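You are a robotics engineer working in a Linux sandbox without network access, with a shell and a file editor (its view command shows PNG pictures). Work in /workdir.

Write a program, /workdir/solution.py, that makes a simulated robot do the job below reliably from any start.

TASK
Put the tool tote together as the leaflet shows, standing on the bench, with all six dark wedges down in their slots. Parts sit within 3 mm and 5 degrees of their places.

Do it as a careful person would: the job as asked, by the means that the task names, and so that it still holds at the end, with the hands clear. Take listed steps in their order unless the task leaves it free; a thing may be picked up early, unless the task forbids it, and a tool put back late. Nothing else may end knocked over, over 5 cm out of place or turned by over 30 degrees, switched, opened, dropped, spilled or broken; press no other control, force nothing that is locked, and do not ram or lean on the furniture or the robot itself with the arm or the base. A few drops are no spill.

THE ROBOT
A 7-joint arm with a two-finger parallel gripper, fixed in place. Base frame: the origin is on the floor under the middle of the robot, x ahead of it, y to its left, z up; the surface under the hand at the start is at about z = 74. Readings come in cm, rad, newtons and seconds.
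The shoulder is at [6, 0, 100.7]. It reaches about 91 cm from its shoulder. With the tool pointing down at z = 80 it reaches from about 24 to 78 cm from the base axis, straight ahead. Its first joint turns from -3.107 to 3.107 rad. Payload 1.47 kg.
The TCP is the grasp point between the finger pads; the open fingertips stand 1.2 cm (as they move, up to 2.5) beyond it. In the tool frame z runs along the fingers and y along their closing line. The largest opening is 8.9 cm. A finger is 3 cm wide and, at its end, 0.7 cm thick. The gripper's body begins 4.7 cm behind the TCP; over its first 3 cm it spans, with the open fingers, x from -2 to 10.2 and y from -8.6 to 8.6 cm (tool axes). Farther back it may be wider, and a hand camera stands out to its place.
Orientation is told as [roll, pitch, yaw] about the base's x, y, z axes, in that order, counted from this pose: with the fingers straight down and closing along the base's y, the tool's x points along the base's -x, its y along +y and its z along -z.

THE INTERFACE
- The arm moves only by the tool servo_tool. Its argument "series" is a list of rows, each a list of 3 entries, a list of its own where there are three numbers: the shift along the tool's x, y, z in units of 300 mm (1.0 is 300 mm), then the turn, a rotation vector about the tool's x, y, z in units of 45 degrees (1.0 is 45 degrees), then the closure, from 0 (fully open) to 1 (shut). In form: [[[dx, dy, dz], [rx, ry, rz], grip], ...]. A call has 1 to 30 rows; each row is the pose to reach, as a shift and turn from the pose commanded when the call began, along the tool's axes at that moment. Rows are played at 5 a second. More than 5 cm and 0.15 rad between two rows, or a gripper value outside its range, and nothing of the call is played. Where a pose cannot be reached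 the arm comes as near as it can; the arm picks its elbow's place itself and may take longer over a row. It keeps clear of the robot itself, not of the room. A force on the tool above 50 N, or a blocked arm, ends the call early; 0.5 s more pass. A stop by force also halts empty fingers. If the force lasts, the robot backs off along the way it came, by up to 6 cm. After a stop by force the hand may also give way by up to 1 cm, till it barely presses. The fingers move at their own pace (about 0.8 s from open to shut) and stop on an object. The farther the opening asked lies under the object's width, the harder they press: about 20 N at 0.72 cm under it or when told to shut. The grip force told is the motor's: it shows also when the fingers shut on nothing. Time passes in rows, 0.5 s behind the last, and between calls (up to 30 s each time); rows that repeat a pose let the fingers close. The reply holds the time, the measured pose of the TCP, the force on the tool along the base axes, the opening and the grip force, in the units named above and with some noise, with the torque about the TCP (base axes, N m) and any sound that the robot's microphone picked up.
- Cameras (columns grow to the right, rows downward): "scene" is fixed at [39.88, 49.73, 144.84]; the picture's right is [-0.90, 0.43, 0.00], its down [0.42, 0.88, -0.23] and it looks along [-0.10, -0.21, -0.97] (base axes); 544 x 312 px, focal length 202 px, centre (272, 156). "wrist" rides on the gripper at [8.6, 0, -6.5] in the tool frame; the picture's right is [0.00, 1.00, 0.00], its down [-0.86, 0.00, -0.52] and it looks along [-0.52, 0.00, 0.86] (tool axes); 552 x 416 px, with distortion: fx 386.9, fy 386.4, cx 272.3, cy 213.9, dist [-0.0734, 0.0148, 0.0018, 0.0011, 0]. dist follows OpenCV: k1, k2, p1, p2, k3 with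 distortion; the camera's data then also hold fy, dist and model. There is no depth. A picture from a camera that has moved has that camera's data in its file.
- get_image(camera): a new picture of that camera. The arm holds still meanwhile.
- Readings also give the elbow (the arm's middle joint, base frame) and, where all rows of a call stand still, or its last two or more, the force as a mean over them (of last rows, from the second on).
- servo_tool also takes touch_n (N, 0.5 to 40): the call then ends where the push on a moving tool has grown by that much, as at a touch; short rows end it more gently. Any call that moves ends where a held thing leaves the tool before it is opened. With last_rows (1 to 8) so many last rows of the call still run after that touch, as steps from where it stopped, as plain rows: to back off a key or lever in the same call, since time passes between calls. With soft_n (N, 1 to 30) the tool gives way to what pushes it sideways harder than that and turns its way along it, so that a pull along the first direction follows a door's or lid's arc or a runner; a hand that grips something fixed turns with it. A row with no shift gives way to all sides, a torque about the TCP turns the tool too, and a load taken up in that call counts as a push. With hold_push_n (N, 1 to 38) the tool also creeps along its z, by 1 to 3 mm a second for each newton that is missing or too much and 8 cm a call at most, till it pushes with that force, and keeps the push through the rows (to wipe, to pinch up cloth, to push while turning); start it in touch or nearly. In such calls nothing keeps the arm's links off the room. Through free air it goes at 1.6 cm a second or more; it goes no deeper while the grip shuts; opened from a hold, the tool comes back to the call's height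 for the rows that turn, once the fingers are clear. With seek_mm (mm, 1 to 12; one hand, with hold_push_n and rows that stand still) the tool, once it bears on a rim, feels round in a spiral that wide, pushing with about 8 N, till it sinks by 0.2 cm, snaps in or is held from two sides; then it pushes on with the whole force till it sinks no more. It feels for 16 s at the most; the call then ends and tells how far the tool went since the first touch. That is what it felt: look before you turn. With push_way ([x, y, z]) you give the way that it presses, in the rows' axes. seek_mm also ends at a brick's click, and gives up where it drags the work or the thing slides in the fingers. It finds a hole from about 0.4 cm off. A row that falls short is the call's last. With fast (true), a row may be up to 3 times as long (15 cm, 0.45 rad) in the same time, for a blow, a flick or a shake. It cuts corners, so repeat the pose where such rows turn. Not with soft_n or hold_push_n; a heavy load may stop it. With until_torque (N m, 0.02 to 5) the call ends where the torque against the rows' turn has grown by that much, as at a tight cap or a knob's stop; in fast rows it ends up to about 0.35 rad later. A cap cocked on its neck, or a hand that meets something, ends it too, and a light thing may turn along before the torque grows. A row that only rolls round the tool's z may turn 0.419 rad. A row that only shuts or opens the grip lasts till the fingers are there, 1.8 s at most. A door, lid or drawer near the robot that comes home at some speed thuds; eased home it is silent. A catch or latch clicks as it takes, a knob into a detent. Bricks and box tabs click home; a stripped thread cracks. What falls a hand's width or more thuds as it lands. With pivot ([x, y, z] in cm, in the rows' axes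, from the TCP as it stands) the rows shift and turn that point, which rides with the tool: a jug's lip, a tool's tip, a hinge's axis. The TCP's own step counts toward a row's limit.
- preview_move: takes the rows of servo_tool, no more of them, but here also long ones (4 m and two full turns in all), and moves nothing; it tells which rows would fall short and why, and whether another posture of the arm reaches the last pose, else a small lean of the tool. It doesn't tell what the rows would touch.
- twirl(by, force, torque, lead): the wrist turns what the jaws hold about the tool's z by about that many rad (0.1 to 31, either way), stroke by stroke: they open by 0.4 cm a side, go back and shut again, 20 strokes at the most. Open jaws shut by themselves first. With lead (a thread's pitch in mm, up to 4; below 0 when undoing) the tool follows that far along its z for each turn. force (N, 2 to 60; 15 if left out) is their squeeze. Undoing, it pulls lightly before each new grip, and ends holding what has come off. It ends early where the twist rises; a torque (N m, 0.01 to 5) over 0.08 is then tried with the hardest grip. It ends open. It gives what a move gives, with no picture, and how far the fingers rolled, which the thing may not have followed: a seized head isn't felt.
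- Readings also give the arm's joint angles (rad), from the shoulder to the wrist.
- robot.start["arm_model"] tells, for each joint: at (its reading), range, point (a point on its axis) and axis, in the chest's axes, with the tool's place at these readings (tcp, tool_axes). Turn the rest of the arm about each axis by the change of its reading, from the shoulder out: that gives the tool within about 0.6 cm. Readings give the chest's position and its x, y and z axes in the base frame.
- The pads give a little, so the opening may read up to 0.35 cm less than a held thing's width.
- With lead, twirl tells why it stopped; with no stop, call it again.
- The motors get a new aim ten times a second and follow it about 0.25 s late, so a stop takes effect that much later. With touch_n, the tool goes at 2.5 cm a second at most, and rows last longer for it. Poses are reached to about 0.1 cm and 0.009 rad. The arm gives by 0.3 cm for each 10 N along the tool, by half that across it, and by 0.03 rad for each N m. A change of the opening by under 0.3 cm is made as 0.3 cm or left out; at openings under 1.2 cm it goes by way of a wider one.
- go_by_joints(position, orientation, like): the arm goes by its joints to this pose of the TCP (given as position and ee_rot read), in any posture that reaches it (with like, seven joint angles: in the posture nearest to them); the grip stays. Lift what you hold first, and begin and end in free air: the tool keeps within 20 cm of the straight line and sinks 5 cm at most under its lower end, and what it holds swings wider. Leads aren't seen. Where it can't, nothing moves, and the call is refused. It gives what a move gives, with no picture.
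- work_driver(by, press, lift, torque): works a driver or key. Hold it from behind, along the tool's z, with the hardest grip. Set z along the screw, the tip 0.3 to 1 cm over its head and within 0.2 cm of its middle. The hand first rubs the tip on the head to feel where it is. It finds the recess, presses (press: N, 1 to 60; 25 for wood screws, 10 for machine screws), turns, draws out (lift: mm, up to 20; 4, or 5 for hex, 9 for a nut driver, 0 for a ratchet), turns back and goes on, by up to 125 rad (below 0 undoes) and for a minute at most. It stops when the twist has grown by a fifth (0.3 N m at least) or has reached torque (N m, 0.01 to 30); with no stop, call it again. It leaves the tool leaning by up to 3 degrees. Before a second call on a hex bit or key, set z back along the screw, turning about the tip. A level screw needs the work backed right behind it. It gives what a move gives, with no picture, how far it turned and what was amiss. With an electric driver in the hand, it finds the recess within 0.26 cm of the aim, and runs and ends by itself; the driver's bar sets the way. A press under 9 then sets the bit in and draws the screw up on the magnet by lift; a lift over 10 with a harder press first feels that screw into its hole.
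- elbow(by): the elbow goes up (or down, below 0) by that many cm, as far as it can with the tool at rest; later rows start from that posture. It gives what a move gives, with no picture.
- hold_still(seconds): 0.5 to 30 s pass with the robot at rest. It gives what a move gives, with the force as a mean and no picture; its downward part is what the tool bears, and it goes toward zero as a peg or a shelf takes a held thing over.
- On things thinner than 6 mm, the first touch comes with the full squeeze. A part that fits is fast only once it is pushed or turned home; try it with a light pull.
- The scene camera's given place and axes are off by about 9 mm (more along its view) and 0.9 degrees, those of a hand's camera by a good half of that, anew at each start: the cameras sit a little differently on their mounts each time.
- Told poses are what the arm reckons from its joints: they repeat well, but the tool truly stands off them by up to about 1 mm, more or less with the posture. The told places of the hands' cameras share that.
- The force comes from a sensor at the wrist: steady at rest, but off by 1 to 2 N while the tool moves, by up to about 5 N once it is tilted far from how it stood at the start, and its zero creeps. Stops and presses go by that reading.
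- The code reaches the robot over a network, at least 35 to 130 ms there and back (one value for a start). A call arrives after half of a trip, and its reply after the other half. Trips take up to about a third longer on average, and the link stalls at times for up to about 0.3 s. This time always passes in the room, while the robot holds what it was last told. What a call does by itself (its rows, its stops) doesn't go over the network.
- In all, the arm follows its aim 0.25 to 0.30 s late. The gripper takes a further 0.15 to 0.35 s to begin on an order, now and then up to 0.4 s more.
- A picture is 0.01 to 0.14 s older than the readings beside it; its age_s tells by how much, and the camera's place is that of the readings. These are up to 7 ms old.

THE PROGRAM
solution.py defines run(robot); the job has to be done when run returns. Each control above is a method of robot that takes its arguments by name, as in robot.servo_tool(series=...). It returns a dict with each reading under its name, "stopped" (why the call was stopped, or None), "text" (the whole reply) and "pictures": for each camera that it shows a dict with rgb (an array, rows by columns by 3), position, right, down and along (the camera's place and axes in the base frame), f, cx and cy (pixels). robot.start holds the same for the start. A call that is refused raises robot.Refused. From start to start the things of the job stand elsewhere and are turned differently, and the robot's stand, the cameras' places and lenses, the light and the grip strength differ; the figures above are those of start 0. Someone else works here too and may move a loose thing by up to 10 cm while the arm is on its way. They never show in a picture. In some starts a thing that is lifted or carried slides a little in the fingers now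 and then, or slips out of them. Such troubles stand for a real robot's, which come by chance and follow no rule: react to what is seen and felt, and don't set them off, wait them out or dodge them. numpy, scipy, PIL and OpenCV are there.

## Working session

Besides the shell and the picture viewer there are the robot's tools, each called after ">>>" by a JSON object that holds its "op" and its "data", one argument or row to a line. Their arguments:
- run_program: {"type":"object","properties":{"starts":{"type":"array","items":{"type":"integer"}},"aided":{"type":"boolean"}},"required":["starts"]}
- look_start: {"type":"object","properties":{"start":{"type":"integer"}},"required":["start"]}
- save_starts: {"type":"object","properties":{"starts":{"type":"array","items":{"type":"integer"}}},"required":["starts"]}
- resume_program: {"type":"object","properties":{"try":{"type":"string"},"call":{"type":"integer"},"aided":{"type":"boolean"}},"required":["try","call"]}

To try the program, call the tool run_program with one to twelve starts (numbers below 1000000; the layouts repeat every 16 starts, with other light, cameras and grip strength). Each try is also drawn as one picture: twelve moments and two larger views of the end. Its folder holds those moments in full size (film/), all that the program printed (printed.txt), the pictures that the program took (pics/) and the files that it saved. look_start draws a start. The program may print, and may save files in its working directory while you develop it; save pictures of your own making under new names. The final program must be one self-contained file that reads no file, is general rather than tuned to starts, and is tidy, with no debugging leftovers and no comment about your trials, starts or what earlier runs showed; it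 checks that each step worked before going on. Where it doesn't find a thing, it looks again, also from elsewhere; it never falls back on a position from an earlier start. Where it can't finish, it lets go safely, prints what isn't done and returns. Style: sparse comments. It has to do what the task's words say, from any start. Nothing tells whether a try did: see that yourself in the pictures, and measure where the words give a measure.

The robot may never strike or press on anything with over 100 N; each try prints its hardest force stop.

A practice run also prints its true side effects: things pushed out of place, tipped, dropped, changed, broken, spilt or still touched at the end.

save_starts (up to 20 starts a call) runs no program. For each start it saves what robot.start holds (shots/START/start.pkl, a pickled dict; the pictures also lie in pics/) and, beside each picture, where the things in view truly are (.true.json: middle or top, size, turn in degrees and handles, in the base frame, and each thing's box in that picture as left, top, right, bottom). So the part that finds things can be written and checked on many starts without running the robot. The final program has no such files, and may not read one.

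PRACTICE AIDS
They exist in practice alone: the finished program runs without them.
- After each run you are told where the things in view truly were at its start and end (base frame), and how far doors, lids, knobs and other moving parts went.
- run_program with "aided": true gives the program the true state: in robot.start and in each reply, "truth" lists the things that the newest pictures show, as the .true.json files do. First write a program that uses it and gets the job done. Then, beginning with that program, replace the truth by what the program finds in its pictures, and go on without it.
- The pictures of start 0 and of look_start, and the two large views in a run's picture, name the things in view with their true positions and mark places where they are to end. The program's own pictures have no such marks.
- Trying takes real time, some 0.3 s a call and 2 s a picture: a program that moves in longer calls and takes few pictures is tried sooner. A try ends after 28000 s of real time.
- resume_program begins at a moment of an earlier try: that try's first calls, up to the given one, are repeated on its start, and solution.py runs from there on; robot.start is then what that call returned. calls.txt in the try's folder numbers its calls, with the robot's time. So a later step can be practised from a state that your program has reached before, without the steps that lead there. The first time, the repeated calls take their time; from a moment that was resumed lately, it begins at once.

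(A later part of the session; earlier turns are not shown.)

```bash
cd /workdir && cat src/50_plan.py
```

```text
# ---------------------------------------------------------------- planning

HOVER, SPARE = 6.0, 1.4
FIXTURES = (STAND, LEAFLET)


class Seat:
    """Where a part belongs in the bottom's frame, and the straight way in.

    way points back out. gates are the depths still to go at which the part has to enter something.
    leads are the points of the part that enter first; each follows a host, the seat of another part.
    short is the depth at which the fingers let go: a wedge drops the last bit, the bar is pushed.
    A board goes into its grooves heel first, with its toe higher by rise.
    """

    def __init__(self, step, shape, T, way, aside, start, gates, leads, hosts=()):
        self.step, self.shape, self.T, self.way, self.aside, self.start = step, shape, T, way, aside, start
        self.gates, self.leads, self.hosts = gates, np.array(leads, float), hosts
        self.steepest = {WEDGE: 0.7, END: 0.3}.get(shape, 0.05)
        self.short = {WEDGE: 0.7, HANDLE: 3.0}.get(shape, 0.0)
        self.rise = {SIDE: 1.0, DIVIDER: 0.6}.get(shape, 0.0)
        self.thing, self.misses, self.stance = None, 0, np.eye(4)
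        if self.rise:
            heel, toe = self.leads
            along = unit(toe - heel)
            self.stance = shift(0.15 * along) @ spin_about(heel, self.rise / norm(toe - heel) * np.cross(along, Z))


def leaflet_steps():
    signs = (1, -1)

    def place(x, y, z, quarters):
        return shift(x, y, z) @ spin(quarters * QUARTER * Z)

    ends = [Seat(0, END, place(10.7 * s, 0, 0, s + 1), s * X, Z, 5.8, [4.0], [(0.7, 2.6 * t, 3.3) for t in signs])
            for s in signs]
    wedges = [Seat(1, WEDGE, place(12.085 * s, 2.6 * t, 1.8, s - 1), Z, s * X, 3.0, [2.2], [(0, 0, 0)])
              for s in signs for t in signs]
    sides = [Seat(2, SIDE, place(0, 5.6 * t, 2.6, t + 1), Z, t * Y, 11.0, [9.85],
                  [(-10.45 * s * t, 0, 0) for s in signs], ends) for t in signs]
    dividers = [Seat(3, DIVIDER, place(3.4 * s, 0, 4, s), Z, -s * X, 4.9, [4.0],
                     [(5.35 * s * t, 0, 0) for t in signs], sides) for s in signs]
    handle = Seat(4, HANDLE, shift(0, 0, 13.4), X, Z, 26.4, [25.4, 4.0], [(10.7 * s, 0, 0.8) for s in signs], ends)
    keys = [Seat(5, WEDGE, place(12.085 * s, 0, 12.8, s - 1), Z, s * X, 4.2, [2.2], [(0, 0, 0)], [handle])
            for s in signs]
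    return [ends, wedges, sides, dividers, [handle], keys]


def tilts(poses):
    return np.arccos(np.clip(-poses[..., 2, 2], -1, 1))


def usable(poses, widths, level, steepest=1.1):
    """Which tool poses are steep enough and clear of the bench."""
    good, widths = tilts(poses) < steepest, np.broadcast_to(widths, len(poses))
    for width in np.unique(widths):
        points = np.concatenate([solid.hull for opening in (width, width + SPARE) for solid in hand(opening)])
        some = good & (widths == width)
        good[some] = (poses[some, 2, :3] @ points.T).min(1) + poses[some, 2, 3] > level + 0.17
    return good


@functools.lru_cache(None)
def clear_grips(step):
    """Which grips leave room between the hand and the parts that are in place by this step."""
    steps = leaflet_steps()
    seat = steps[step][0]
    parts = [Thing(BOTTOM, np.eye(4))] + [other for seats in steps[:step + 1] for other in seats if other is not seat]
    grasps = grasps_of(seat.shape)
    clear = tilts(seat.T @ grasps.G) < seat.steepest
    for i in np.nonzero(clear & (seat.shape is not HANDLE))[0]:
        home, width = shift(seat.short * seat.way) @ seat.T @ grasps.G[i], grasps.width[i]
        stages = [(home, width), (home, width + SPARE), (home @ shift(0, 0, -3), width + SPARE),
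                  (shift((seat.start - seat.short) * seat.way) @ home, width)]
        clear[i] = all(hand_gap(part.shape, inv(T) @ part.T, opening, 0.3) > 0.2
                       for T, opening in stages for part in parts)
    return clear


def working_poses():
    """The farthest poses of the hand round the tote, in the bottom's frame."""
    poses = [shift(15.4, y, 12) @ spin(0.26 * Y) for y in (2.6, -2.6)] + [shift(13.5, 0, 24), shift(19, 0, 16.5)]
    return np.array([spin((turn + np.pi) * Z) @ T @ spin(np.pi * Z) @ DOWN for turn in (0, np.pi) for T in poses])


class Plan:
    """Take the thing, seen as `twin`, at `grip` in its frame; hold it by G; bring it to `goal`."""

    def __init__(self, thing, twin, G, width, goal, cost, blockers, skew=np.eye(4)):
        self.thing, self.twin, self.G, self.width, self.goal = thing, twin, G, width, goal
        self.cost, self.blockers, self.grip = cost + 1.5 * len(blockers), blockers, G @ skew


class Planner(Lookout):
    def __init__(self, robot):
        super().__init__(robot)
        self.steps, self.site, self.skyline = leaflet_steps(), None, None
        self.dice, self.unrest = np.random.default_rng(0), 0.0

    def loose(self, shape=None):
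        return [thing for thing in self.things if thing not in self.tote()
                and thing.shape not in FIXTURES and shape in (None, thing.shape)]

    def open_seats(self, shape=None):
        """The empty seats of the first step that has any."""
        steps = ([seat for seat in step if not seat.thing and shape in (None, seat.shape)] for step in self.steps)
        return next(filter(None, steps), [])

    def tote_to_be(self):
        site = self.bottom.T if self.site is None else self.site
        return [Thing(BOTTOM, site)] + [Thing(seat.shape, site @ seat.T) for step in self.steps[:3] for seat in step]

    def place_of(self, seat, left=0.0):
        """The seat's pose as its hosts really stand, with a depth left to go."""
        T = self.bottom.T @ seat.T
        if seat.hosts and all(host.thing for host in seat.hosts):
            drawn = carry(T, seat.leads)
            real = np.array([carry(host.thing.T @ inv(host.T) @ seat.T, lead)
                             for host, lead in zip(seat.hosts, seat.leads)])
            turn = np.cross(unit(drawn[-1] - drawn[0]), unit(real[-1] - real[0]))
            T = shift(real.mean(0)) @ spin(turn) @ shift(-drawn.mean(0)) @ T
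        return T @ shift(left * seat.way @ seat.T[:3, :3])

    def way_out(self, seat):
        return self.bottom.T[:3, :3] @ seat.way

    def approach(self, seat):
        """Where a part waits before it goes in."""
        aside = self.bottom.T[:3, :3] @ seat.aside * {WEDGE: 1.6, END: 2.2}.get(seat.shape, 0.5)
        return shift(aside) @ self.place_of(seat, seat.start)

    def depth_left(self, seat, T):
        mark = seat.leads.mean(0) if seat.shape is END else seat.shape.middle
        return (carry(inv(self.place_of(seat)) @ T, mark) - mark) @ (seat.way @ seat.T[:3, :3])

    def astray(self, seat, T):
        """How far the leads of a part at T are off their way."""
        on_way = self.place_of(seat, self.depth_left(seat, T))
        return min(norm(carry(T @ twin, seat.leads) - carry(on_way, seat.leads)).max() for twin in seat.shape.twins)

    def engaged(self, seat, T):
        """Whether a part at T has entered the seat, if only by a little."""
        if seat.shape is HANDLE:
            holes = carry(inv(T) @ self.place_of(seat), seat.leads) - HANDLE.middle
            return (np.abs(holes) < (14.6, 1, 1)).all(1).any()
        return -4 < self.depth_left(seat, T) < seat.gates[0] - 0.1 and self.astray(seat, T) < 0.5

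    def workable(self, poses, widths, steepest=1.1, backs=(HOVER, 0)):
        """Which tool poses are usable and within reach, as is the way back from them."""
        good = usable(poses, widths, self.level, steepest)
        good &= self.beyond_fence(poses[:, :3, 3] - 55 * poses[:, :3, 2]) < 4  # the elbow swings out where the hand leans
        for back in backs:
            if good.any():
                q, reached = self.arm.solve(poses[good] @ shift(0, 0, -back))
                links = self.arm.links(q)
                clear = (links[..., 2] > np.maximum(self.skyline(links), self.level + 9)).all(1)
                good[good] = reached & (clear | (tilts(poses[good]) < 0.35))
        return good

    def hindrances(self, poses, width, fixed):
        """The loose things in the way of the open hand at these poses, or None if a fixed thing is."""
        found, fixtures = set(), [thing for thing in self.things if thing.shape in FIXTURES]
        for T in poses:
            def near(things, gap):
                return {t for t in things if hand_gap(t.shape, inv(T) @ t.T, width + SPARE, 0.5) < gap}

            if (self.beyond_fence(carry(T, hand(width + SPARE)[1].hull)).max() > 10
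                    or near(fixed, 0.15) or near(fixtures, 0.45)):
                return None
            found |= near(set(self.loose()) - set(fixed), 0.45)
        return found

    def in_the_way_of(self, grip, width, fixed):
        return self.hindrances([grip @ shift(0, 0, -back) for back in (0, 2, 4, HOVER)], width, fixed)

    def burden(self, thing):
        """The loose things that lie or lean on this one."""
        return {other for other in self.loose() if other.middle[2] > thing.middle[2] + 0.2
                and abs(other.T[2, 2]) < 0.999 and thing.shape.gap(other.shape, inv(thing.T) @ other.T, 0.3) < 0.2}

    def swept(self, shape, poses, gap=0.8):
        """The things other than the tote that a part would meet at these poses."""
        return {thing for thing in self.things if thing not in self.tote()
                and any(shape.gap(thing.shape, inv(T) @ thing.T, gap + 0.1) < gap for T in poses)}

    def grip_costs(self, shape, T):
        """Steep, broad grips over the middle are the best."""
        grasps = grasps_of(shape)
        poses = T @ grasps.G
        lever = norm((poses[:, :3, 3] + 1.5 * poses[:, :3, 2] - carry(T, shape.middle))[:, :2])
        hard_to_see = 0.9 * np.abs(grasps.G[:, 0, 1]) if shape is WEDGE else 0
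        variety = self.unrest * self.dice.random(len(poses))  # so that a plan that fails is not made again and again
        return tilts(poses) + 0.12 * lever - 0.7 * np.log(grasps.area) + hard_to_see + variety

    def strokes(self, seat, left, homes):
        """For each grip on the bar, the depth left once the fingers have come up to an end."""
        way = self.way_out(seat)
        along = (homes[:, :3, 3] - self.bottom.T[:3, 3]) @ way
        until = np.maximum(seat.short, np.where(along + left > 11, 13.3, -8.1) - along)
        sees_tip = (homes[:, :3, 0] @ way < -0.9) & (np.abs(along + 7.5) < 0.8)
        for gate in seat.gates:
            if left > gate - 0.3:
                until = np.where(sees_tip, until, np.maximum(until, gate + 0.6))
        return until

    def seat_grips(self, seat, left):
        """The grips that suit the seat, best first: index, cost and the depth that they leave."""
        grasps, place = grasps_of(seat.shape), self.place_of(seat)
        homes, way = place @ grasps.G, self.way_out(seat)
        until = self.strokes(seat, left, homes) if seat.shape is HANDLE else np.full(len(homes), seat.short)
        good = clear_grips(seat.step) & ((until == seat.short) | (until < min(left, seat.gates[0]) - 2))
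        for depth, backs in (np.full(len(homes), left), (1.5, 0)), (until, (HOVER, 0)):
            poses = homes[good]
            poses[:, :3, 3] += np.outer(depth[good], way)
            good[good] = self.workable(poses, grasps.width[good], backs=backs)
        costs = self.grip_costs(seat.shape, place) + until
        if seat.shape is HANDLE:
            costs -= homes[:, :3, 0] @ way  # better with the tote in view
        return sorted(((i, costs[i], until[i]) for i in np.nonzero(good)[0]), key=lambda row: row[1])

    def plan_fitting(self, seat, things, left):
        """The best way to bring one of these things to the seat, or None."""
        grasps, rows = grasps_of(seat.shape), self.seat_grips(seat, left)
        swept = self.swept(seat.shape, [self.place_of(seat, depth) for depth in np.linspace(0, left + 0.6, 12)])
        if not rows or (seat.shape is HANDLE and swept - set(self.loose())):
            return None
        index, swept, options = np.array([row[0] for row in rows]), swept & set(self.loose()), []
        homes = self.place_of(seat) @ grasps.G[index]

        @functools.lru_cache(None)
        def at_seat(i, until):
            poses = [self.place_of(seat, depth) @ grasps.G[i] for depth in np.linspace(until, left, 4)]
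            return self.hindrances(poses + [poses[0] @ shift(0, 0, -back) for back in (2, 4)], grasps.width[i],
                                   self.tote() if seat.shape is HANDLE else [])

        for thing, twin in itertools.product(things, seat.shape.twins):
            poses = thing.T @ twin @ grasps.G[index]
            far = 0.015 * norm(thing.middle - self.place_of(seat)[:3, 3])
            if left == seat.start or norm(rotvec(inv(self.place_of(seat)) @ thing.T @ twin)) < 1:
                options += [(rows[k][1] + tilts(poses[k]) + far + 0.15 * self.arm.swing(poses[k], homes[k]), k, thing, twin)
                            for k in np.nonzero(self.workable(poses, grasps.width[index], 0.8))[0]]
        best = None
        for cost, k, thing, twin in sorted(options, key=lambda option: option[0]):
            if best and cost > best.cost - 0.2:
                break
            i, _, until = rows[k]
            G, width, there = grasps.G[i], grasps.width[i], at_seat(i, until)
            here = None if there is None else self.in_the_way_of(thing.T @ twin @ G, width, [thing, *self.tote()])
            if here is not None:
                plan = Plan(thing, twin, G, width, until, cost, (here | there | swept | self.burden(thing)) - {thing})
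                best = plan if best is None or plan.cost < best.cost else best
        return best

    def stays_at_hand(self, shape, T, grips):
        """Whether a thing at T can be taken by one of these grips when the tote is built."""
        grasps, fixed = grasps_of(shape), self.tote_to_be()
        poses = np.concatenate([T @ twin @ grasps.G[grips] for twin in shape.twins])
        widths = np.tile(grasps.width[grips], len(shape.twins))
        return any(self.in_the_way_of(poses[k], widths[k], fixed) is not None
                   for k in np.nonzero(self.workable(poses, widths))[0])

    def free_spots(self, thing, rest):
        """Poses on the bench with room round them, clear of the work on the tote, and their costs."""
        reach, shape = 18 if self.open_seats(END) else 15, thing.shape
        taken = [other.corners for other in self.things if other is not thing]
        taken.append(carry(self.tote_to_be()[0].T, box(-reach, reach, -7.5, 7.5, 0, 0)))
        bench = Chart.covered([self.outline])
        room = Chart(np.minimum(Chart.distances(Chart.covered(taken)).values, 3 * Chart.distances(1 - bench).values))
        grid = Chart.SPOTS[::3, ::3][bench[::3, ::3] > 0]
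        awkward = np.maximum(0, np.abs(norm(grid - self.arm.shoulder[:2]) - 48) - 12)
        far = 0.02 * norm(grid - thing.middle[:2]) + 0.01 * norm(grid - self.bottom.middle[:2])
        skin, rows = np.r_[shape.hull, shape.skin[::len(shape.skin) // 40]], []
        for turn in np.linspace(0, 2 * np.pi, 24 if shape.radius > 8 else 12, endpoint=False):
            T = shift(0, 0, self.level) @ spin(turn * Z) @ self.square @ rest
            least = room(grid[:, None] + carry(T, skin)[:, :2]).min(1)
            costs = far + 0.1 * awkward + 0.5 * np.maximum(0, 5 - least) + self.unrest * self.dice.random(len(grid))
            costs[least < 1.5] = np.inf
            for _ in range(12):
                k = costs.argmin()
                rows += [(shift(*grid[k], 0) @ T, costs[k])] if costs[k] < np.inf else []
                costs[norm(grid - grid[k]) < 7] = np.inf
        return np.array([T for T, _ in rows]).reshape(-1, 4, 4), np.array([cost for _, cost in rows])

    def resting_places(self, thing, rests, steepest, margin):
        """The free places for a thing: their poses, the cost of going on from each, and of each grip there.

        A thing that has fallen over may need several moves, with a new grip for each, to reach its seat.
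        """
        shape, grasps, tables = thing.shape, grasps_of(thing.shape), []
        relief = self.relief([other for other in self.things if other is not thing] + self.tote_to_be(), margin)
        for rest in rests:
            spots, costs = self.free_spots(thing, rest)
            for twin in shape.twins if len(spots) else ():
                grips = np.nonzero(usable(rest @ twin @ grasps.G, grasps.width, -0.02, steepest))[0]
                _, samples, family = np.unique(grasps.family[grips], return_index=True, return_inverse=True)
                good = np.zeros((len(spots), len(samples)), bool)
                for k, i in enumerate(grips[samples]):
                    skin = hand_skin(grasps.width[i] + SPARE)
                    skin = underside(carry(rest @ twin @ grasps.G[i], np.r_[skin, skin - HOVER * Z]), 1.3)
                    skin = carry(inv(rest), skin) @ spots[:, :3, :3].transpose(0, 2, 1) + spots[:, None, :3, 3]
                    good[:, k] = (skin[..., 2] > relief(skin)).all(1)
                at, by = np.nonzero(good)
                tried = grips[samples[by]]
                good[at, by] = self.workable(spots[at] @ twin @ grasps.G[tried], grasps.width[tried])
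                table = np.where(good[:, family], self.grip_costs(shape, rest @ twin)[grips] + 2, np.inf)
                tables.append((rest, spots @ twin, costs, grips, table.astype(np.float32)))
        to_seat = np.full(len(grasps.G), 30.0)
        for i, cost, _ in (row for seat in self.open_seats(shape) for row in self.seat_grips(seat, seat.start)):
            to_seat[i] = min(to_seat[i], cost + 2)
        to_seat[tilts(grasps.G) > 0.75] = np.inf
        for _ in range(4):
            onward = [np.min([(table + to_seat[grips]).min(1, initial=99) for other, _, _, grips, table in tables
                              if other is rest], 0) + costs for rest, _, costs, _, _ in tables]
            for (_, _, _, grips, table), ahead in zip(tables, onward):
                to_seat[grips] = np.minimum(to_seat[grips], (table + ahead[:, None]).min(0))
        return [(spots, ahead, grips, table) for (_, spots, _, grips, table), ahead in zip(tables, onward)]

    def best_spot(self, thing, G, width, spots, costs):
        """The cheapest of these spots at which the thing can be set down by this grip, and its cost; or None."""
        order = np.argsort(costs)[:min(30, (costs < 99).sum())]
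        for k in order[self.workable(spots[order] @ G, width)]:
            if self.in_the_way_of(spots[k] @ G, width, self.tote()) in (set(), {thing}):
                return spots[k], costs[k]

    def plan_moving(self, thing, staying):
        """The best way to set a thing down elsewhere, on its way to a seat, while some others stay; or None."""
        shape, grasps, best = thing.shape, grasps_of(thing.shape), None
        for rests, steepest, margin in (shape.rests[:1], 0.3, 1.5), (shape.rests, 1.1, 1.0), (shape.rests, 1.1, 0.5):
            if steepest < 1 and abs(thing.T[2, 2]) < 0.97:
                continue
            places, ahead = self.resting_places(thing, rests, steepest, margin), np.full(len(grasps.G), np.inf)
            for _, onward, grips, table in places:
                ahead[grips] = np.minimum(ahead[grips], (table + onward[:, None]).min(0))
            costs, tried = ahead + self.grip_costs(shape, thing.T), collections.Counter()
            for angle in 0, 0.2, -0.2, 0.4, -0.4:
                skew, index = spin_about(1.5 * Z, angle * X), np.argsort(costs)[:(costs < 99).sum()]
                for i in index[self.workable(thing.T @ grasps.G[index] @ skew, grasps.width[index])]:
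                    G, width, penalty = grasps.G[i], grasps.width[i], 8 * abs(angle)
                    tried[angle, grasps.family[i]] += 1
                    if (best and costs[i] + penalty > best.cost - 0.3) or tried[angle, grasps.family[i]] > 8:
                        continue
                    here = self.in_the_way_of(thing.T @ G @ skew, width, [thing, *staying, *self.tote()])
                    there = here is not None and self.best_spot(thing, G, width, *map(np.concatenate, zip(*(
                        (spots, onward + table[:, grips == i].min(1, initial=99)) for spots, onward, grips, table in places))))
                    if there:
                        plan = Plan(thing, np.eye(4), G, width, there[0], costs[i] - ahead[i] + there[1] + penalty,
                                    here | self.burden(thing), skew)
                        best = plan if best is None or plan.cost < best.cost else best
            if best and best.cost < 34:
                break
        return best

    def spot_for_held(self):
        """A free pose on the bench for what is held, with the grip as it is, or None."""
        thing, G, below = self.held, inv(self.hold), levelled(self.held.T, self.level)
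        if (thing.T[2, 2] > 0.99 and Chart(Chart.covered([self.outline]))(below[:3, 3])
                and all(thing.shape.gap(other.shape, inv(below) @ other.T, 0.6) > 0.5
                        for other in self.things if other is not thing)
                and self.best_spot(thing, G, self.width, below[None], np.zeros(1))):
            return below
        for rest, twin in itertools.product(thing.shape.rests, thing.shape.twins):
            if tilts(rest @ twin @ G) < 1.1:
                spots, costs = self.free_spots(thing, rest @ twin)
                found = self.best_spot(thing, G, self.width, spots,
                                       costs + [0.2 * self.arm.swing(self.arm.T, T @ G) for T in spots])
                if found:
                    return found[0]

    def plan_dragging(self, thing):
        """Two tool poses between which the shut fingertips can drag a thing out by its top, or None."""
        shape, others = thing.shape, [other for other in self.things if other is not thing]
        top, tips = thing.middle + np.outer(np.arange(10, 0, -0.05), Z), hand(0)[0].hull
        top = top[shape.inside(carry(inv(thing.T), top)).argmax()]

        def gaps(step):
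            return [min(shape.gap(other.shape, inv(shift(k * step) @ thing.T) @ other.T, 5) for other in others)
                    for k in (0, 0.2, 0.4, 0.7, 1)]

        inside = Chart.distances(1 - Chart.covered([self.outline]))
        steps = [5 * carry(spin(turn * Z), X) for turn in np.linspace(0, 2 * np.pi, 16, endpoint=False)]
        steps = sorted(steps, key=lambda step: -sum(gaps(step)) - min(5, inside(top + step)) - 3 * self.unrest * self.dice.random())
        for step in (step for step in steps if min(gaps(step)) > gaps(step)[0] - 0.3 and inside(top + step) > 0):
            for lean, side, turn in itertools.product((0, 0.3, 0.6), (0, 0.8, -0.8), np.arange(12) * np.pi / 6):
                T = spin(lean * np.cross(Z, carry(spin(side * Z), unit(step)))) @ spin(turn * Z) @ DOWN
                T = shift(top - carry(T, 2.4 * Z) * [1, 1, 0] - carry(T, tips)[:, 2].min() * Z) @ T
                poses = np.array([T @ shift(0, 0, -4), T, shift(step / 2) @ T, shift(step) @ T])
                if self.workable(poses, 0, backs=(0,)).all() and all(
                        hand_gap(other.shape, inv(P) @ other.T, 0, 0.5) > 0.3 for P in poses for other in others):
                    return poses[[1, 3]]

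    def good_sites(self, sites, margin):
        """Yields those poses of the bottom at which all the work is within reach and clear of the fixtures."""
        for some in np.array_split(sites, len(sites) // 100 + 1):
            poses = some[:, None] @ working_poses()
            poses[..., :3, 3] += margin * unit((poses[..., :3, 3] - self.arm.shoulder) * [1, 1, 0])
            reached = self.arm.solve(poses)[1].reshape(len(some), 2, -1)
            for site in some[reached[..., :3].all((1, 2)) & reached[..., 3].any(1)]:
                ends = [site @ shift(left * seat.way) @ seat.T for seat in self.steps[0] for left in (0, 3, 6)]
                hands = [site @ T @ shift(0, 0, k) for T in working_poses() for k in (0, 5)]
                if (not self.swept(END, ends, 0.3 + margin) - set(self.loose())
                        and self.hindrances(hands, 2.4, []) is not None):
                    yield site

    def plan_sliding(self):
        """The best way to slide the bottom to a good site, or None."""
        bottom, grasps, best = self.bottom, grasps_of(BOTTOM), None
        steps = np.arange(-13.5, 14, 1.5)
        moves = np.array(list(itertools.product(steps, steps, np.linspace(-0.6, 0.6, 13))))
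        moves = moves[np.argsort(norm(moves * [1, 1, 12]))]
        sites = np.array([bottom.T @ shift(x, y, 0) @ spin(turn * Z) for x, y, turn in moves])
        grips = sorted(np.nonzero((tilts(grasps.G) < 0.3) & (grasps.area > 2.5))[0], key=lambda i: tilts(grasps.G[i]))
        for site in itertools.islice(self.good_sites(sites, 2.0), 25):
            path, cost = line(bottom.T, site, 1.5), 0.2 * norm(carry(site, BOTTOM.hull) - bottom.corners).max()
            swept = self.swept(BOTTOM, path)
            for i in grips if swept <= set(self.loose()) else ():
                G, width = grasps.G[i], grasps.width[i]
                if self.workable(np.array([bottom.T, site]) @ G, width).all():
                    here = self.in_the_way_of(bottom.T @ G, width, self.tote())
                    there = self.hindrances([T @ G for T in path], width, [])
                    if here is not None and there is not None:
                        plan = Plan(bottom, np.eye(4), G, width, site, cost, here | there | swept)
                        best = plan if best is None or plan.cost < best.cost else best
                        break
        return best
```

```bash
cd /workdir && sed -n 1,270p src/60_job.py
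```

```text
# ---------------------------------------------------------------- handling

# Offsets to try in turn where a part does not enter: the way it can slide in the fingers, and square to that.
NUDGES = 0.06 * np.array([(0, 0), (0, 0), (1, 0), (-1, 0), (0, 0.8), (0, -0.8), (2, 0), (-2, 0),
                          (0, 0), (3, 0), (-3, 0), (1, 0.8), (-1, -0.8), (1, -0.8), (-1, 0.8)])
LAG = np.repeat([0.1, 0.009], 3)


class Handler(Planner):
    """Takes things, sets them down and fits them."""

    def __init__(self, robot):
        super().__init__(robot)
        self.entered, self.fallen, self.taken_hold = None, False, None

    def take(self, plan):
        """Grips the thing as planned, after a last look at it."""
        arm, thing = self.arm, plan.thing
        thing.T = thought = thing.T @ plan.twin
        self.travel(thing.T @ plan.grip @ shift(0, 0, -HOVER), plan.width + SPARE)
        self.look()
        if any(other.lost for other in self.things) or norm(thing.skin - carry(thought, thing.shape.skin)).max() > 0.8:
            raise Trouble('things have moved')
        grip = thing.T @ plan.grip
        if not self.go([grip @ shift(0, 0, -k) for k in (4.5, 3.5, 2.7, 2, 1.4, 0.9, 0.5, 0.2, 0)], touch_n=6):
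            if norm(arm.T[:3, 3] - grip[:3, 3]) > 0.3:
                arm.move(grip @ shift(0, 0, -HOVER))
                thing.lost = True
                raise Trouble('the fingers met something')
            arm.move(shift(0.1 * Z) @ arm.T)
        arm.set_opening(0)
        self.width = plan.width
        if not -0.5 < arm.opening - plan.width < 0.25:
            self.let_go()
            thing.lost = True
            raise Trouble(f'no grip on the {thing.shape.name}')
        self.held, self.fallen = thing, abs(thing.T[2, 2]) < 0.9
        self.hold = self.first_hold = between_pads(inv(arm.measured) @ thing.T, inv(plan.G))
        self.look(just_taken=True)
        self.taken_hold = self.hold

    def let_go(self):
        arm, self.held = self.arm, None
        arm.set_opening(self.width + SPARE)
        arm.follow([arm.T @ shift(0, 0, -k) for k in (0.4, 1, 2, 3, 4.5, HOVER)])

    def creep(self, way, length, most):
        """Goes on by single millimetres till the push reaches `most`. Tells whether it went all the way."""
        rest = self.arm.force()
        for _ in range(max(1, round(length / 0.1))):
            if not self.go([shift(0.1 * way) @ self.arm.T] * 4) or (rest - self.arm.felt) @ way > most:
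                return False
        return True

    def set_down(self, T):
        self.travel(shift(2.5 * Z) @ T @ inv(self.hold))
        self.look()
        over = shift(1.6 * Z) @ T @ inv(self.hold)
        self.go(line(self.arm.T, over, 0.4, 0.05) + line(over, shift(-1.1 * Z) @ over, 0.25), touch_n=4)
        self.creep(-Z, 2.5, 0.6)
        thing = self.held
        self.let_go()
        thing.T = T
        self.look()
        thing.lost |= thing.shape is SIDE and self.fallen and abs(T[2, 2]) > 0.9  # which face has the grooves shows best now

    def slide(self, T):
        """Slides the held bottom over the bench."""
        self.go(line(self.arm.T, T @ inv(self.hold), 0.3), touch_n=8)
        self.let_go()
        self.look()

    def drag(self, thing):
        """Draws a thing that cannot be gripped into the open with the shut fingertips."""
        arm, poses = self.arm, self.plan_dragging(thing)
        if poses is None:
            raise Trouble(f'the {thing.shape.name} cannot be moved')
        self.travel(poses[0] @ shift(0, 0, -4), 0)
        self.go(line(arm.T, shift(0.4 * Z) @ poses[0], 0.4), touch_n=4)
        self.creep(-Z, 1.0, 3)
        step = shift(poses[1][:3, 3] - poses[0][:3, 3])
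        self.go(line(arm.T, step @ arm.T, 0.3), touch_n=8)
        self.go(line(arm.T, arm.T @ shift(0, 0, -4)))
        thing.T, thing.lost = step @ thing.T, True

    def aim(self, seat, left):
        """Where the held part is to stand before a gate."""
        way, closing = self.way_out(seat), self.arm.T[:3, 1]
        sliding = unit(np.cross(way, Z if seat.shape is END else closing))
        main, other = NUDGES[seat.misses % len(NUDGES)] * (2.5 if seat.shape is WEDGE else 1)
        if seat.rise:
            main, other = 2 * other, main
        offset = main * sliding + other * np.cross(way, sliding) * (seat.shape is not END)
        if seat.shape is SIDE:
            offset -= 0.02 * self.bottom.T[:3, :3] @ seat.aside  # the groove's inner wall guides it, the outer does not
        return shift(offset) @ self.place_of(seat, left) @ seat.stance

    def confirm(self, seat):
        """Makes sure that the last look showed nothing against going on with the held part."""
        thing = self.held
        slid = seat.rise and norm(carry(self.hold, thing.shape.hull) - carry(self.taken_hold, thing.shape.hull)).max() > 1.3
        if slid and self.depth_left(seat, thing.T) < seat.start + seat.rise:
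            self.withdraw(seat, seat.start + seat.rise)
        if self.bottom.lost or slid:
            raise Trouble(f'the {thing.shape.name} has slid in the fingers' if slid else 'the tote has moved')

    def align(self, seat, gate):
        """Brings the held part square before a gate. Returns how far it is from it.

        The servo comes to rest up to half a millimetre off, anew after each small detour;
        so it makes detours until the picture shows the part in line.
        """
        arm, thing, R = self.arm, self.held, self.bottom.T[:3, :3]
        way, aside = R @ seat.way, R @ seat.aside
        leads = [-14 * seat.way + 0.8 * Z] if seat.shape is HANDLE else seat.leads
        across = np.eye(3) - np.outer(way, way) - (np.outer(Z, Z) if seat.shape is END else 0)
        slack = np.where(seat.aside, 1, 2 if seat.rise else 1) * (3 if seat.shape is WEDGE else 1)
        errors = [np.zeros(6)]
        for k in range(7):
            lag = np.clip(np.mean(errors[1:] or errors, 0), -LAG, LAG)
            goal = self.aim(seat, gate + 0.28) @ inv(self.hold) @ shift(-lag[:3]) @ spin(-lag[3:])
            if gate == seat.gates[0]:
                detour = shift(0.9 * way + 0.35 * (aside + np.cross(way, aside))) @ goal @ spin([0.025] * 3)
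            else:
                hole = carry(self.place_of(seat), 10.7 * seat.way + 0.8 * Z)
                detour = shift(0.4 * way) @ spin_about(hole, 0.025 * (aside + np.cross(way, aside))) @ goal
            if seat.shape is END:
                goal = shift(0.2 * Z) @ goal
            back = shift(0.4 * way) @ arm.T
            self.go([back] + line(back, detour, 0.5) + [detour] + line(detour, goal, 0.4) + [goal])
            if seat.shape is END:
                self.creep(-Z, 0.7, 1.5)
            commanded, view = arm.T, self.look()
            self.bottom.lost |= not self.tote_seen
            self.confirm(seat)
            off = inv(commanded) @ view.tool
            errors.append(np.r_[off[:3, 3], rotvec(off)])
            left = self.depth_left(seat, thing.T) - seat.rise / 2
            wanted = self.aim(seat, left)
            miss = carry(thing.T, leads) - carry(wanted, leads)
            if seat.shape is END:  # it stands on the bench, whatever height the picture suggests
                rays = carry(wanted, leads) - view.T[:3, 3]
                miss -= rays * miss[:, 2:] / rays[:, 2:]
            miss, skew = (np.abs(miss @ across @ R) / slack).max(), norm(rotvec(inv(wanted) @ thing.T)) / slack.min()
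            if max(miss / 0.03, skew / 0.007) < 1 + 0.18 * k:
                break
        return left - gate

    def heel_and_toe(self, seat, gap):
        """Lowers a board's heel into its groove, moves it up to the groove's floor, and brings the toe in as well."""
        along = unit(np.subtract(*carry(self.held.T, seat.leads)) * [1, 1, 0])
        if not self.creep(-Z, gap + 0.6 * seat.rise, 1.2):
            return False
        self.creep(along, 0.3 if seat.shape is SIDE else 0.4, 1.0)
        if not self.creep(-Z, 0.9 * seat.rise, 1.5 if seat.shape is SIDE else 3):
            return False
        T = self.held.T
        level = shift(-0.1 * along) @ T @ spin_about(seat.leads[1], -rotvec(seat.stance)) @ inv(T)
        return self.go(line(self.arm.T, level @ self.arm.T, 0.3, 0.015))

    def withdraw(self, seat, left):
        """Draws the held part straight back till its leads have this much left."""
        way, thing = self.way_out(seat), self.held
        depths = (carry(thing.T, seat.leads) - carry(self.place_of(seat), seat.leads)) @ way
        least = self.depth_left(seat, thing.T) if seat.shape is HANDLE else depths.min()
        self.go(line(self.arm.T, shift(max(0.2, left - least) * way) @ self.arm.T, 0.3), touch_n=12)

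    def enter(self, seat, gate):
        thing = self.held
        for _ in range(4 if seat.rise else 7):
            gap = self.align(seat, gate)
            if seat.rise:
                free = self.heel_and_toe(seat, gap)
            else:
                depth, most = {END: (0.8, 6), WEDGE: (0.4, 5), HANDLE: (0.4, 2)}[seat.shape]
                free = self.creep(-self.way_out(seat), max(gap, 0) + depth, most)
            self.look()
            if (free and self.depth_left(seat, thing.T) < gate - 0.18
                    and (not seat.rise or self.astray(seat, thing.T) < 0.35)):
                seat.misses, self.entered = 0, thing
                return
            seat.misses += 1
            self.withdraw(seat, gate + 0.6)
        raise Trouble(f'the {seat.shape.name} does not enter')

    def pass_ledge(self, seat):
        """Brings a side past the tops of its grooves' outer walls, which begin lower than the inner ones."""
        arm, thing = self.arm, self.held
        for nudge in 0.03, 0.08, 0.05, 0.13:
            start = shift(-nudge * self.bottom.T[:3, :3] @ seat.aside) @ self.place_of(seat, 8.2) @ inv(thing.T) @ arm.T
            self.go(line(arm.T, start, 0.25, 0.02) + [start] + line(start, shift(-1.2 * Z) @ start, 0.2), touch_n=5)
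            self.look()
            if self.astray(seat, thing.T) < 0.25 and self.depth_left(seat, thing.T) < 7.3:
                return
            self.withdraw(seat, 8.2)

    def advance(self, seat, left):
        """Slides the held part along its way till this much is left; draws it out again where it sticks."""
        arm, thing, stride, snags = self.arm, self.held, 2.0, 0
        way, now = self.way_out(seat), self.depth_left(seat, thing.T)
        while now > left + 0.15:
            if snags > 3 or self.bottom.lost or self.astray(seat, thing.T) > 0.45:
                self.withdraw(seat, seat.start)
                self.entered = None
                raise Trouble(f'the {seat.shape.name} sticks')
            step, start = min(now - left, stride), self.place_of(seat, now) @ inv(self.hold) if snags else arm.T
            if not self.go(line(arm.T, start, 0.3) + line(start, shift(-step * way) @ start, 0.25), touch_n=7):
                self.go([shift(0.2 * way) @ arm.T] * 2)
            self.look()
            before, now = now, self.depth_left(seat, thing.T)
            stride, snags = (5.0, snags) if before - now > 0.5 * step else (1.0, snags + 1)

    def feed(self, seat, left):
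        """Carries the bar on through the first end till this much is left.

        An end that it rubs leans over and binds it: so it goes tip down, and is eased where it binds.
        """
        arm, bar, rest, snags, way = self.arm, self.held, self.arm.force(), 0, self.way_out(seat)
        while (now := self.depth_left(seat, bar.T)) > left + 0.3:
            if snags > 8 or self.bottom.lost:
                raise Trouble('the handle bar sticks')
            dip = spin_about(carry(self.place_of(seat), 10.7 * seat.way + 0.8 * Z), 0.03 * np.cross(way, Z))
            start, goal = (dip @ self.place_of(seat, depth) @ inv(self.hold) for depth in (now, max(left, now - 3)))
            self.go(line(arm.T, start, 0.4) + line(start, goal, 0.25), touch_n=2.5)
            if (arm.force() - rest) @ way > 1.5:
                back = shift(0.5 * way) @ arm.T
                self.go([shift(0.15 * side) @ back for side in (0 * Z, np.cross(way, Z), np.cross(Z, way), Z, -Z, 0 * Z)
                         for _ in range(2)])
            self.look()
            snags += self.depth_left(seat, bar.T) > now - 0.5

    def insert(self, seat, until):
        thing = self.held
        if thing is not self.entered:
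            for descend in False, True:
                self.travel(self.approach(seat) @ inv(self.hold), descend=descend)
                self.look()
                self.confirm(seat)
            home = self.place_of(seat, until) @ inv(self.hold)
            if not self.arm.solve(home)[1][0] or any(
                    hand_gap(part.shape, inv(home) @ part.T, self.width + 1, 0.2) < -0.05 for part in self.tote()):
                raise Trouble(f'the {seat.shape.name} has slid in the fingers')
            self.enter(seat, seat.gates[0])
        way = self.way_out(seat)
        if seat.shape is HANDLE:
            self.feed(seat, max(until, seat.gates[1] + 0.7))
            if until < seat.gates[1]:
                self.enter(seat, seat.gates[1])
                self.creep(-way, self.depth_left(seat, thing.T) - until, 1.5)
        elif seat.shape is WEDGE:
            self.go(line(self.arm.T, shift((until + 0.3 - self.depth_left(seat, thing.T)) * Z) @ self.arm.T, 0.25),
                    touch_n=7)
            self.creep(-Z, until + 0.6, 2)
        else:
            if seat.shape is SIDE and self.depth_left(seat, thing.T) > 7.3:
                self.pass_ledge(seat)
            self.advance(seat, 0.3)
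            self.creep(-way, 0.7, 5 if seat.shape is END else 2)
        self.leave(seat)

    def leave(self, seat):
        """Lets go of a part in its seat."""
        thing = self.held
        left = self.depth_left(seat, thing.T)
        self.let_go()
        self.check(seat, thing, [self.look()], left if seat.shape is HANDLE or (seat.shape is END and left > 0.5) else 0)

    def along_holes(self, seat, bar, views):
        """The pose of a bar that lies in both holes: only the few edges across it tell how far in it is."""
```

```bash
cd /workdir && sed -n 271,520p src/60_job.py
```

```text
        left, place = self.depth_left(seat, bar.T), self.place_of(seat)
        others = [other for other in self.things if other is not bar]

        def support(offset):
            T, good = shift((left + offset) * self.way_out(seat)) @ place, [np.zeros(10)]
            for view in views:
                index = view.visible(Thing(HANDLE, T), others)
                index = index[np.abs(HANDLE.along[index, 0]) < 0.5]
                good += [view.match(HANDLE, T, index, 2)[3]] if len(index) else []
            return np.concatenate(good).mean() - 0.06 * abs(offset)

        return self.place_of(seat, left + max(np.arange(-30, 31) * 0.05, key=support))

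    def check(self, seat, thing, views, left=0.0):
        """Takes the thing to have this much depth left, unless the pictures show otherwise; seats it if it is home."""
        others = [other for other in self.things if other is not thing]
        fit, *rivals = (Fit([Thing(thing.shape, T)], views, others, ANYHOW / 10, spans=NEAR) for T in (
            self.place_of(seat, left), thing.T,
            *(self.place_of(seat, depth) for depth in np.arange(0, min(seat.gates[-1], 4.5) + 0.3, 0.4))))
        rival = best_of(rivals + [Fit([thing], views, others, ANYHOW, spans=WIDE)])
        fit = rival if rival.merit > 1.35 * fit.merit + 3 else fit
        thing.T, thing.lost, seat.thing, thing.seat = fit.T, fit.score < 0.27, None, None
        if seat.shape is HANDLE and abs(self.depth_left(seat, fit.T)) < seat.gates[1] - 0.2 and self.astray(seat, fit.T) < 0.8:
            thing.T = self.along_holes(seat, thing, views)
        place, middle = self.place_of(seat), seat.shape.middle
        off = inv(place) @ thing.T
        if (not thing.lost and norm(rotvec(off)) < 0.08
                and norm(carry(off, middle) - middle) < (0.15 if seat.shape is HANDLE else 0.25)):
            thing.T, seat.thing, thing.seat = place @ levelled(off, 0), thing, seat

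    def press(self, seat, wedge):
        """Pushes a wedge that stands proud down with the shut fingertips, and feels where it ends."""
        arm, rows = self.arm, self.seat_grips(seat, seat.short)
        if not rows:
            raise Trouble('a wedge is out of reach')
        grip = self.place_of(seat) @ grasps_of(WEDGE).G[rows[0][0]]
        over = shift(4.6 * Z) @ grip
        self.travel(over, 0)
        touched = not self.go(line(over, shift(0.4 * Z) @ grip, 0.15), touch_n=8)
        proud = max(0, hand(0)[0].gap(WEDGE, inv(arm.measured) @ self.place_of(seat)))
        self.go(line(arm.T, over) + line(over, over @ shift(0, 0, -2)), 4.0)
        wedge.T = self.place_of(seat, proud)
        self.check(seat, wedge, [self.look()], proud)
        wedge.lost |= not touched and not seat.thing

    def pushing_pose(self, seat, left):
        """A tool pose with the shut fingertips against the bar's tail when it is home, free from this far back."""
        way, tips = self.way_out(seat), np.concatenate(finger_blocks(0, -0.05)[::2])
        for lean, quarters in itertools.product((0, 0.25, -0.25), (1, 3, 0, 2)):
            outward = unit((self.bottom.T[:3, 3] + 14 * way - self.arm.shoulder) * [1, 1, 0])
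            T = spin(lean * np.cross(outward, Z)) @ spin((heading(way) + quarters * QUARTER) * Z) @ DOWN
            corners = carry(T, tips)
            touching = carry(T, 2.4 * Z) * (1 - np.abs(Z)) - way * (way @ carry(T, 2.4 * Z) - (corners @ way).min())
            T = shift(carry(self.place_of(seat), 14 * seat.way + 0.35 * Z) - touching - corners[:, 2].min() * Z) @ T
            poses = np.array([shift(depth * way + rise * Z) @ T for depth, rise in ((0, 0), (left, 0), (left, 4))])
            if self.arm.solve(poses)[1].all() and self.room(poses[1], 0) > 0.2:
                return T
        raise Trouble('the handle bar is out of reach')

    def push(self, seat, bar):
        """Pushes the bar home by its tail with the shut fingers: held fast, it would bind in its two holes.

        The fingers may touch it some way before their outline does; each stroke narrows down by how much.
        """
        arm, left, early = self.arm, self.depth_left(seat, bar.T), 0.9
        home = inv(self.place_of(seat)) @ self.pushing_pose(seat, left + 1.5)
        self.travel(shift(4 * Z) @ self.place_of(seat, left + 1.5) @ home, 0)
        self.travel(self.place_of(seat, left + 1.5) @ home)
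        reached = np.inf
        for _ in range(10):
            expected = max(0, min(left, reached - early))
            bar.T = self.place_of(seat, expected)
            self.check(seat, bar, [self.look()], expected)
            left = self.depth_left(seat, bar.T)
            if left < 0.08 or bar.lost or self.bottom.lost:
                break
            seat.thing = bar.seat = None
            early = min(early, reached - left)
            self.go(line(arm.T, self.place_of(seat, early) @ home, 0.2), touch_n=2.5)
            reached = self.depth_left(seat, arm.measured @ inv(home))
            self.go(line(arm.T, shift(0.6 * self.way_out(seat)) @ arm.T, 0.3))
        self.go(line(arm.T, shift(4 * Z) @ arm.T))


# ---------------------------------------------------------------- the job

class Job(Handler):
    def __init__(self, robot):
        super().__init__(robot)
        self.put_aside, self.target = [], None

    def move_aside(self, thing, waiting=()):
        """Sets the thing down in a free place: upright, or else on a face from which it can be stood upright."""
        plan = self.plan_moving(thing, waiting)
        for other in set(waiting) & set(self.loose()) - {self.entered}:
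            plan = plan or self.plan_moving(other, self.loose())
        if not plan or plan.blockers & set(waiting):
            return self.drag(thing)
        self.carry_out(plan, self.set_down, waiting)

    def choose(self, seats):
        """The best of these seats to fill next, and a plan for it."""
        options = []
        for seat in seats:
            for seat.way in (X, -X) if seat.shape is HANDLE else (seat.way,):
                plan = self.plan_fitting(seat, self.loose(seat.shape), seat.start)
                options += [(plan, seat, seat.way)] if plan else []
        if not options:
            return seats[0], None
        plan, seat, seat.way = min(options, key=lambda option: option[0].cost)
        return seat, plan

    def prepare(self):
        """Makes one move that is better made before the ends stand. Tells whether there was any."""
        if not list(self.good_sites(self.bottom.T[None], 0.5)):
            plan = self.plan_sliding()
            if plan:
                self.site = plan.goal
                self.carry_out(plan, self.slide)
                return True
        self.site = None
        for thing in self.loose():
            near = BOTTOM.gap(thing.shape, inv(self.bottom.T) @ thing.T, 12) < 12
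            grips = np.argsort(self.grip_costs(thing.shape, thing.T))[:16]
            if (near and thing.shape is not END and thing not in self.put_aside
                    and not self.stays_at_hand(thing.shape, thing.T, grips)):
                self.put_aside.append(thing)
                self.move_aside(thing)
                return True
        return False

    def carry_out(self, plan, then, waiting=()):
        """Takes the thing and goes on with it; but first clears away one thing that is in the way."""
        if plan.blockers:
            return self.move_aside(min(plan.blockers, key=lambda other: other.shape.radius), [plan.thing, *waiting])
        self.take(plan)
        then(plan.goal)

    def find_lost(self):
        """Finds a lost thing, and sees what else has been disturbed there. Tells whether any was lost."""
        thing = next((thing for thing in [self.bottom, *self.things] if thing.lost), None)
        if thing:
            views = self.find_again(thing, [self.place_of(seat, left) for seat in self.open_seats(thing.shape)
                                            for left in np.arange(0, min(seat.gates[-1], 4), 0.8)])
            self.review(views)
            self.check_seats(views)
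        return thing is not None

    def do_next(self):
        for _ in range(5):
            if not self.find_lost():
                break
        self.skyline = self.relief(self.things, 7)
        seats = self.open_seats()
        shape = seats[0].shape
        if not self.loose(shape):
            self.find_missing()
        if len(self.tote()) == 1 and self.prepare():
            return
        begun = [(seat, thing) for seat in seats for thing in self.loose(shape) if self.engaged(seat, thing.T)]
        seat, self.entered = begun[0] if begun else (None, None)
        if begun:
            if shape is HANDLE and self.depth_left(seat, self.entered.T) < 0:
                seat.way = -seat.way
            left = self.depth_left(seat, self.entered.T)
            if shape is WEDGE:
                return self.press(seat, self.entered)
            if shape is HANDLE and left < seat.gates[1] - 0.2:
                return self.push(seat, self.entered)
            plan = self.plan_fitting(seat, [self.entered], left)
        else:
            seat, plan = self.choose(seats)
        if plan:
            self.target = seat
            self.carry_out(plan, functools.partial(self.insert, seat))
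        elif self.loose(shape) and self.seat_grips(seat, seat.start) and not begun:
            self.move_aside(min(self.loose(shape), key=lambda thing: -thing.T[2, 2]))
        else:
            raise Trouble(f'no {shape.name} can be brought to its place')

    def free_hand(self):
        """Leaves what is held in its seat if it has entered, else in a free place or right below."""
        thing, seat = self.held, self.target
        if thing is self.bottom:
            self.let_go()
        elif thing and seat and seat.shape is thing.shape and (thing is self.entered or self.engaged(seat, thing.T)):
            self.leave(seat)
        elif thing:
            self.look()
            if self.bottom.lost:
                self.find_tote_from_above()
            spot = self.spot_for_held()
            if spot is not None:
                with contextlib.suppress(Trouble):
                    self.set_down(spot)
            if self.held:
                height = thing.corners[:, 2].min() - self.level
                self.go(line(self.arm.T, shift(-height * Z) @ self.arm.T, 0.3), touch_n=3)
                self.let_go()
                thing.lost = True

    def check_seats(self, views):
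        """Reopens the seats whose parts are seen not to be in place."""
        for thing in self.tote():
            if thing.seat and Fit([thing], views, self.things, IN_PLAY, spans=(2, 2)).count > 25:
                self.check(thing.seat, thing, views)

    def inspect(self):
        frame = self.facing(self.bottom.T)
        views = [view for v, azimuth in ((-9, 0.9), (-9, -1.9), (9, -0.9), (9, 1.9))
                 for view in self.view(carry(frame, (0, v, 19)), 24, heading(frame[:, 0]) + azimuth)]
        self.move_tote(Fit(self.tote(), views, self.things, AS_A_WHOLE, spans=NEAR).move)
        self.check_seats(views)

    def assemble(self):
        most = idle = troubles = 0
        while self.open_seats() and idle < 24:
            try:
                self.free_hand()
                if troubles and troubles % 4 == 0:
                    troubles += 1
                    self.inspect()
                self.unrest = 0.3 * min(max(0, troubles - 1), 5)
                self.do_next()
                if not self.open_seats():
                    self.inspect()
            except Trouble as trouble:
                troubles += 1
                print(f'Trying again: {trouble}.')
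            idle += 1
            if len(self.tote()) > most:
                most, idle, troubles = len(self.tote()), 0, 0

    def stand_clear(self):
        self.free_hand()
        self.rise(self.level + 32)


def run(robot):
    job = Job(robot)
    for steps in (job.survey, job.assemble), (job.stand_clear,):
        try:
            for step in steps:
                step()
        except (Trouble, robot.Refused) as trouble:
            print(f'Stopped: {trouble}.')
    missing = [seat.shape.name for step in job.steps for seat in step if not seat.thing]
    print('Not in place: ' + ', '.join(missing) if missing else 'The tote is assembled.')
```

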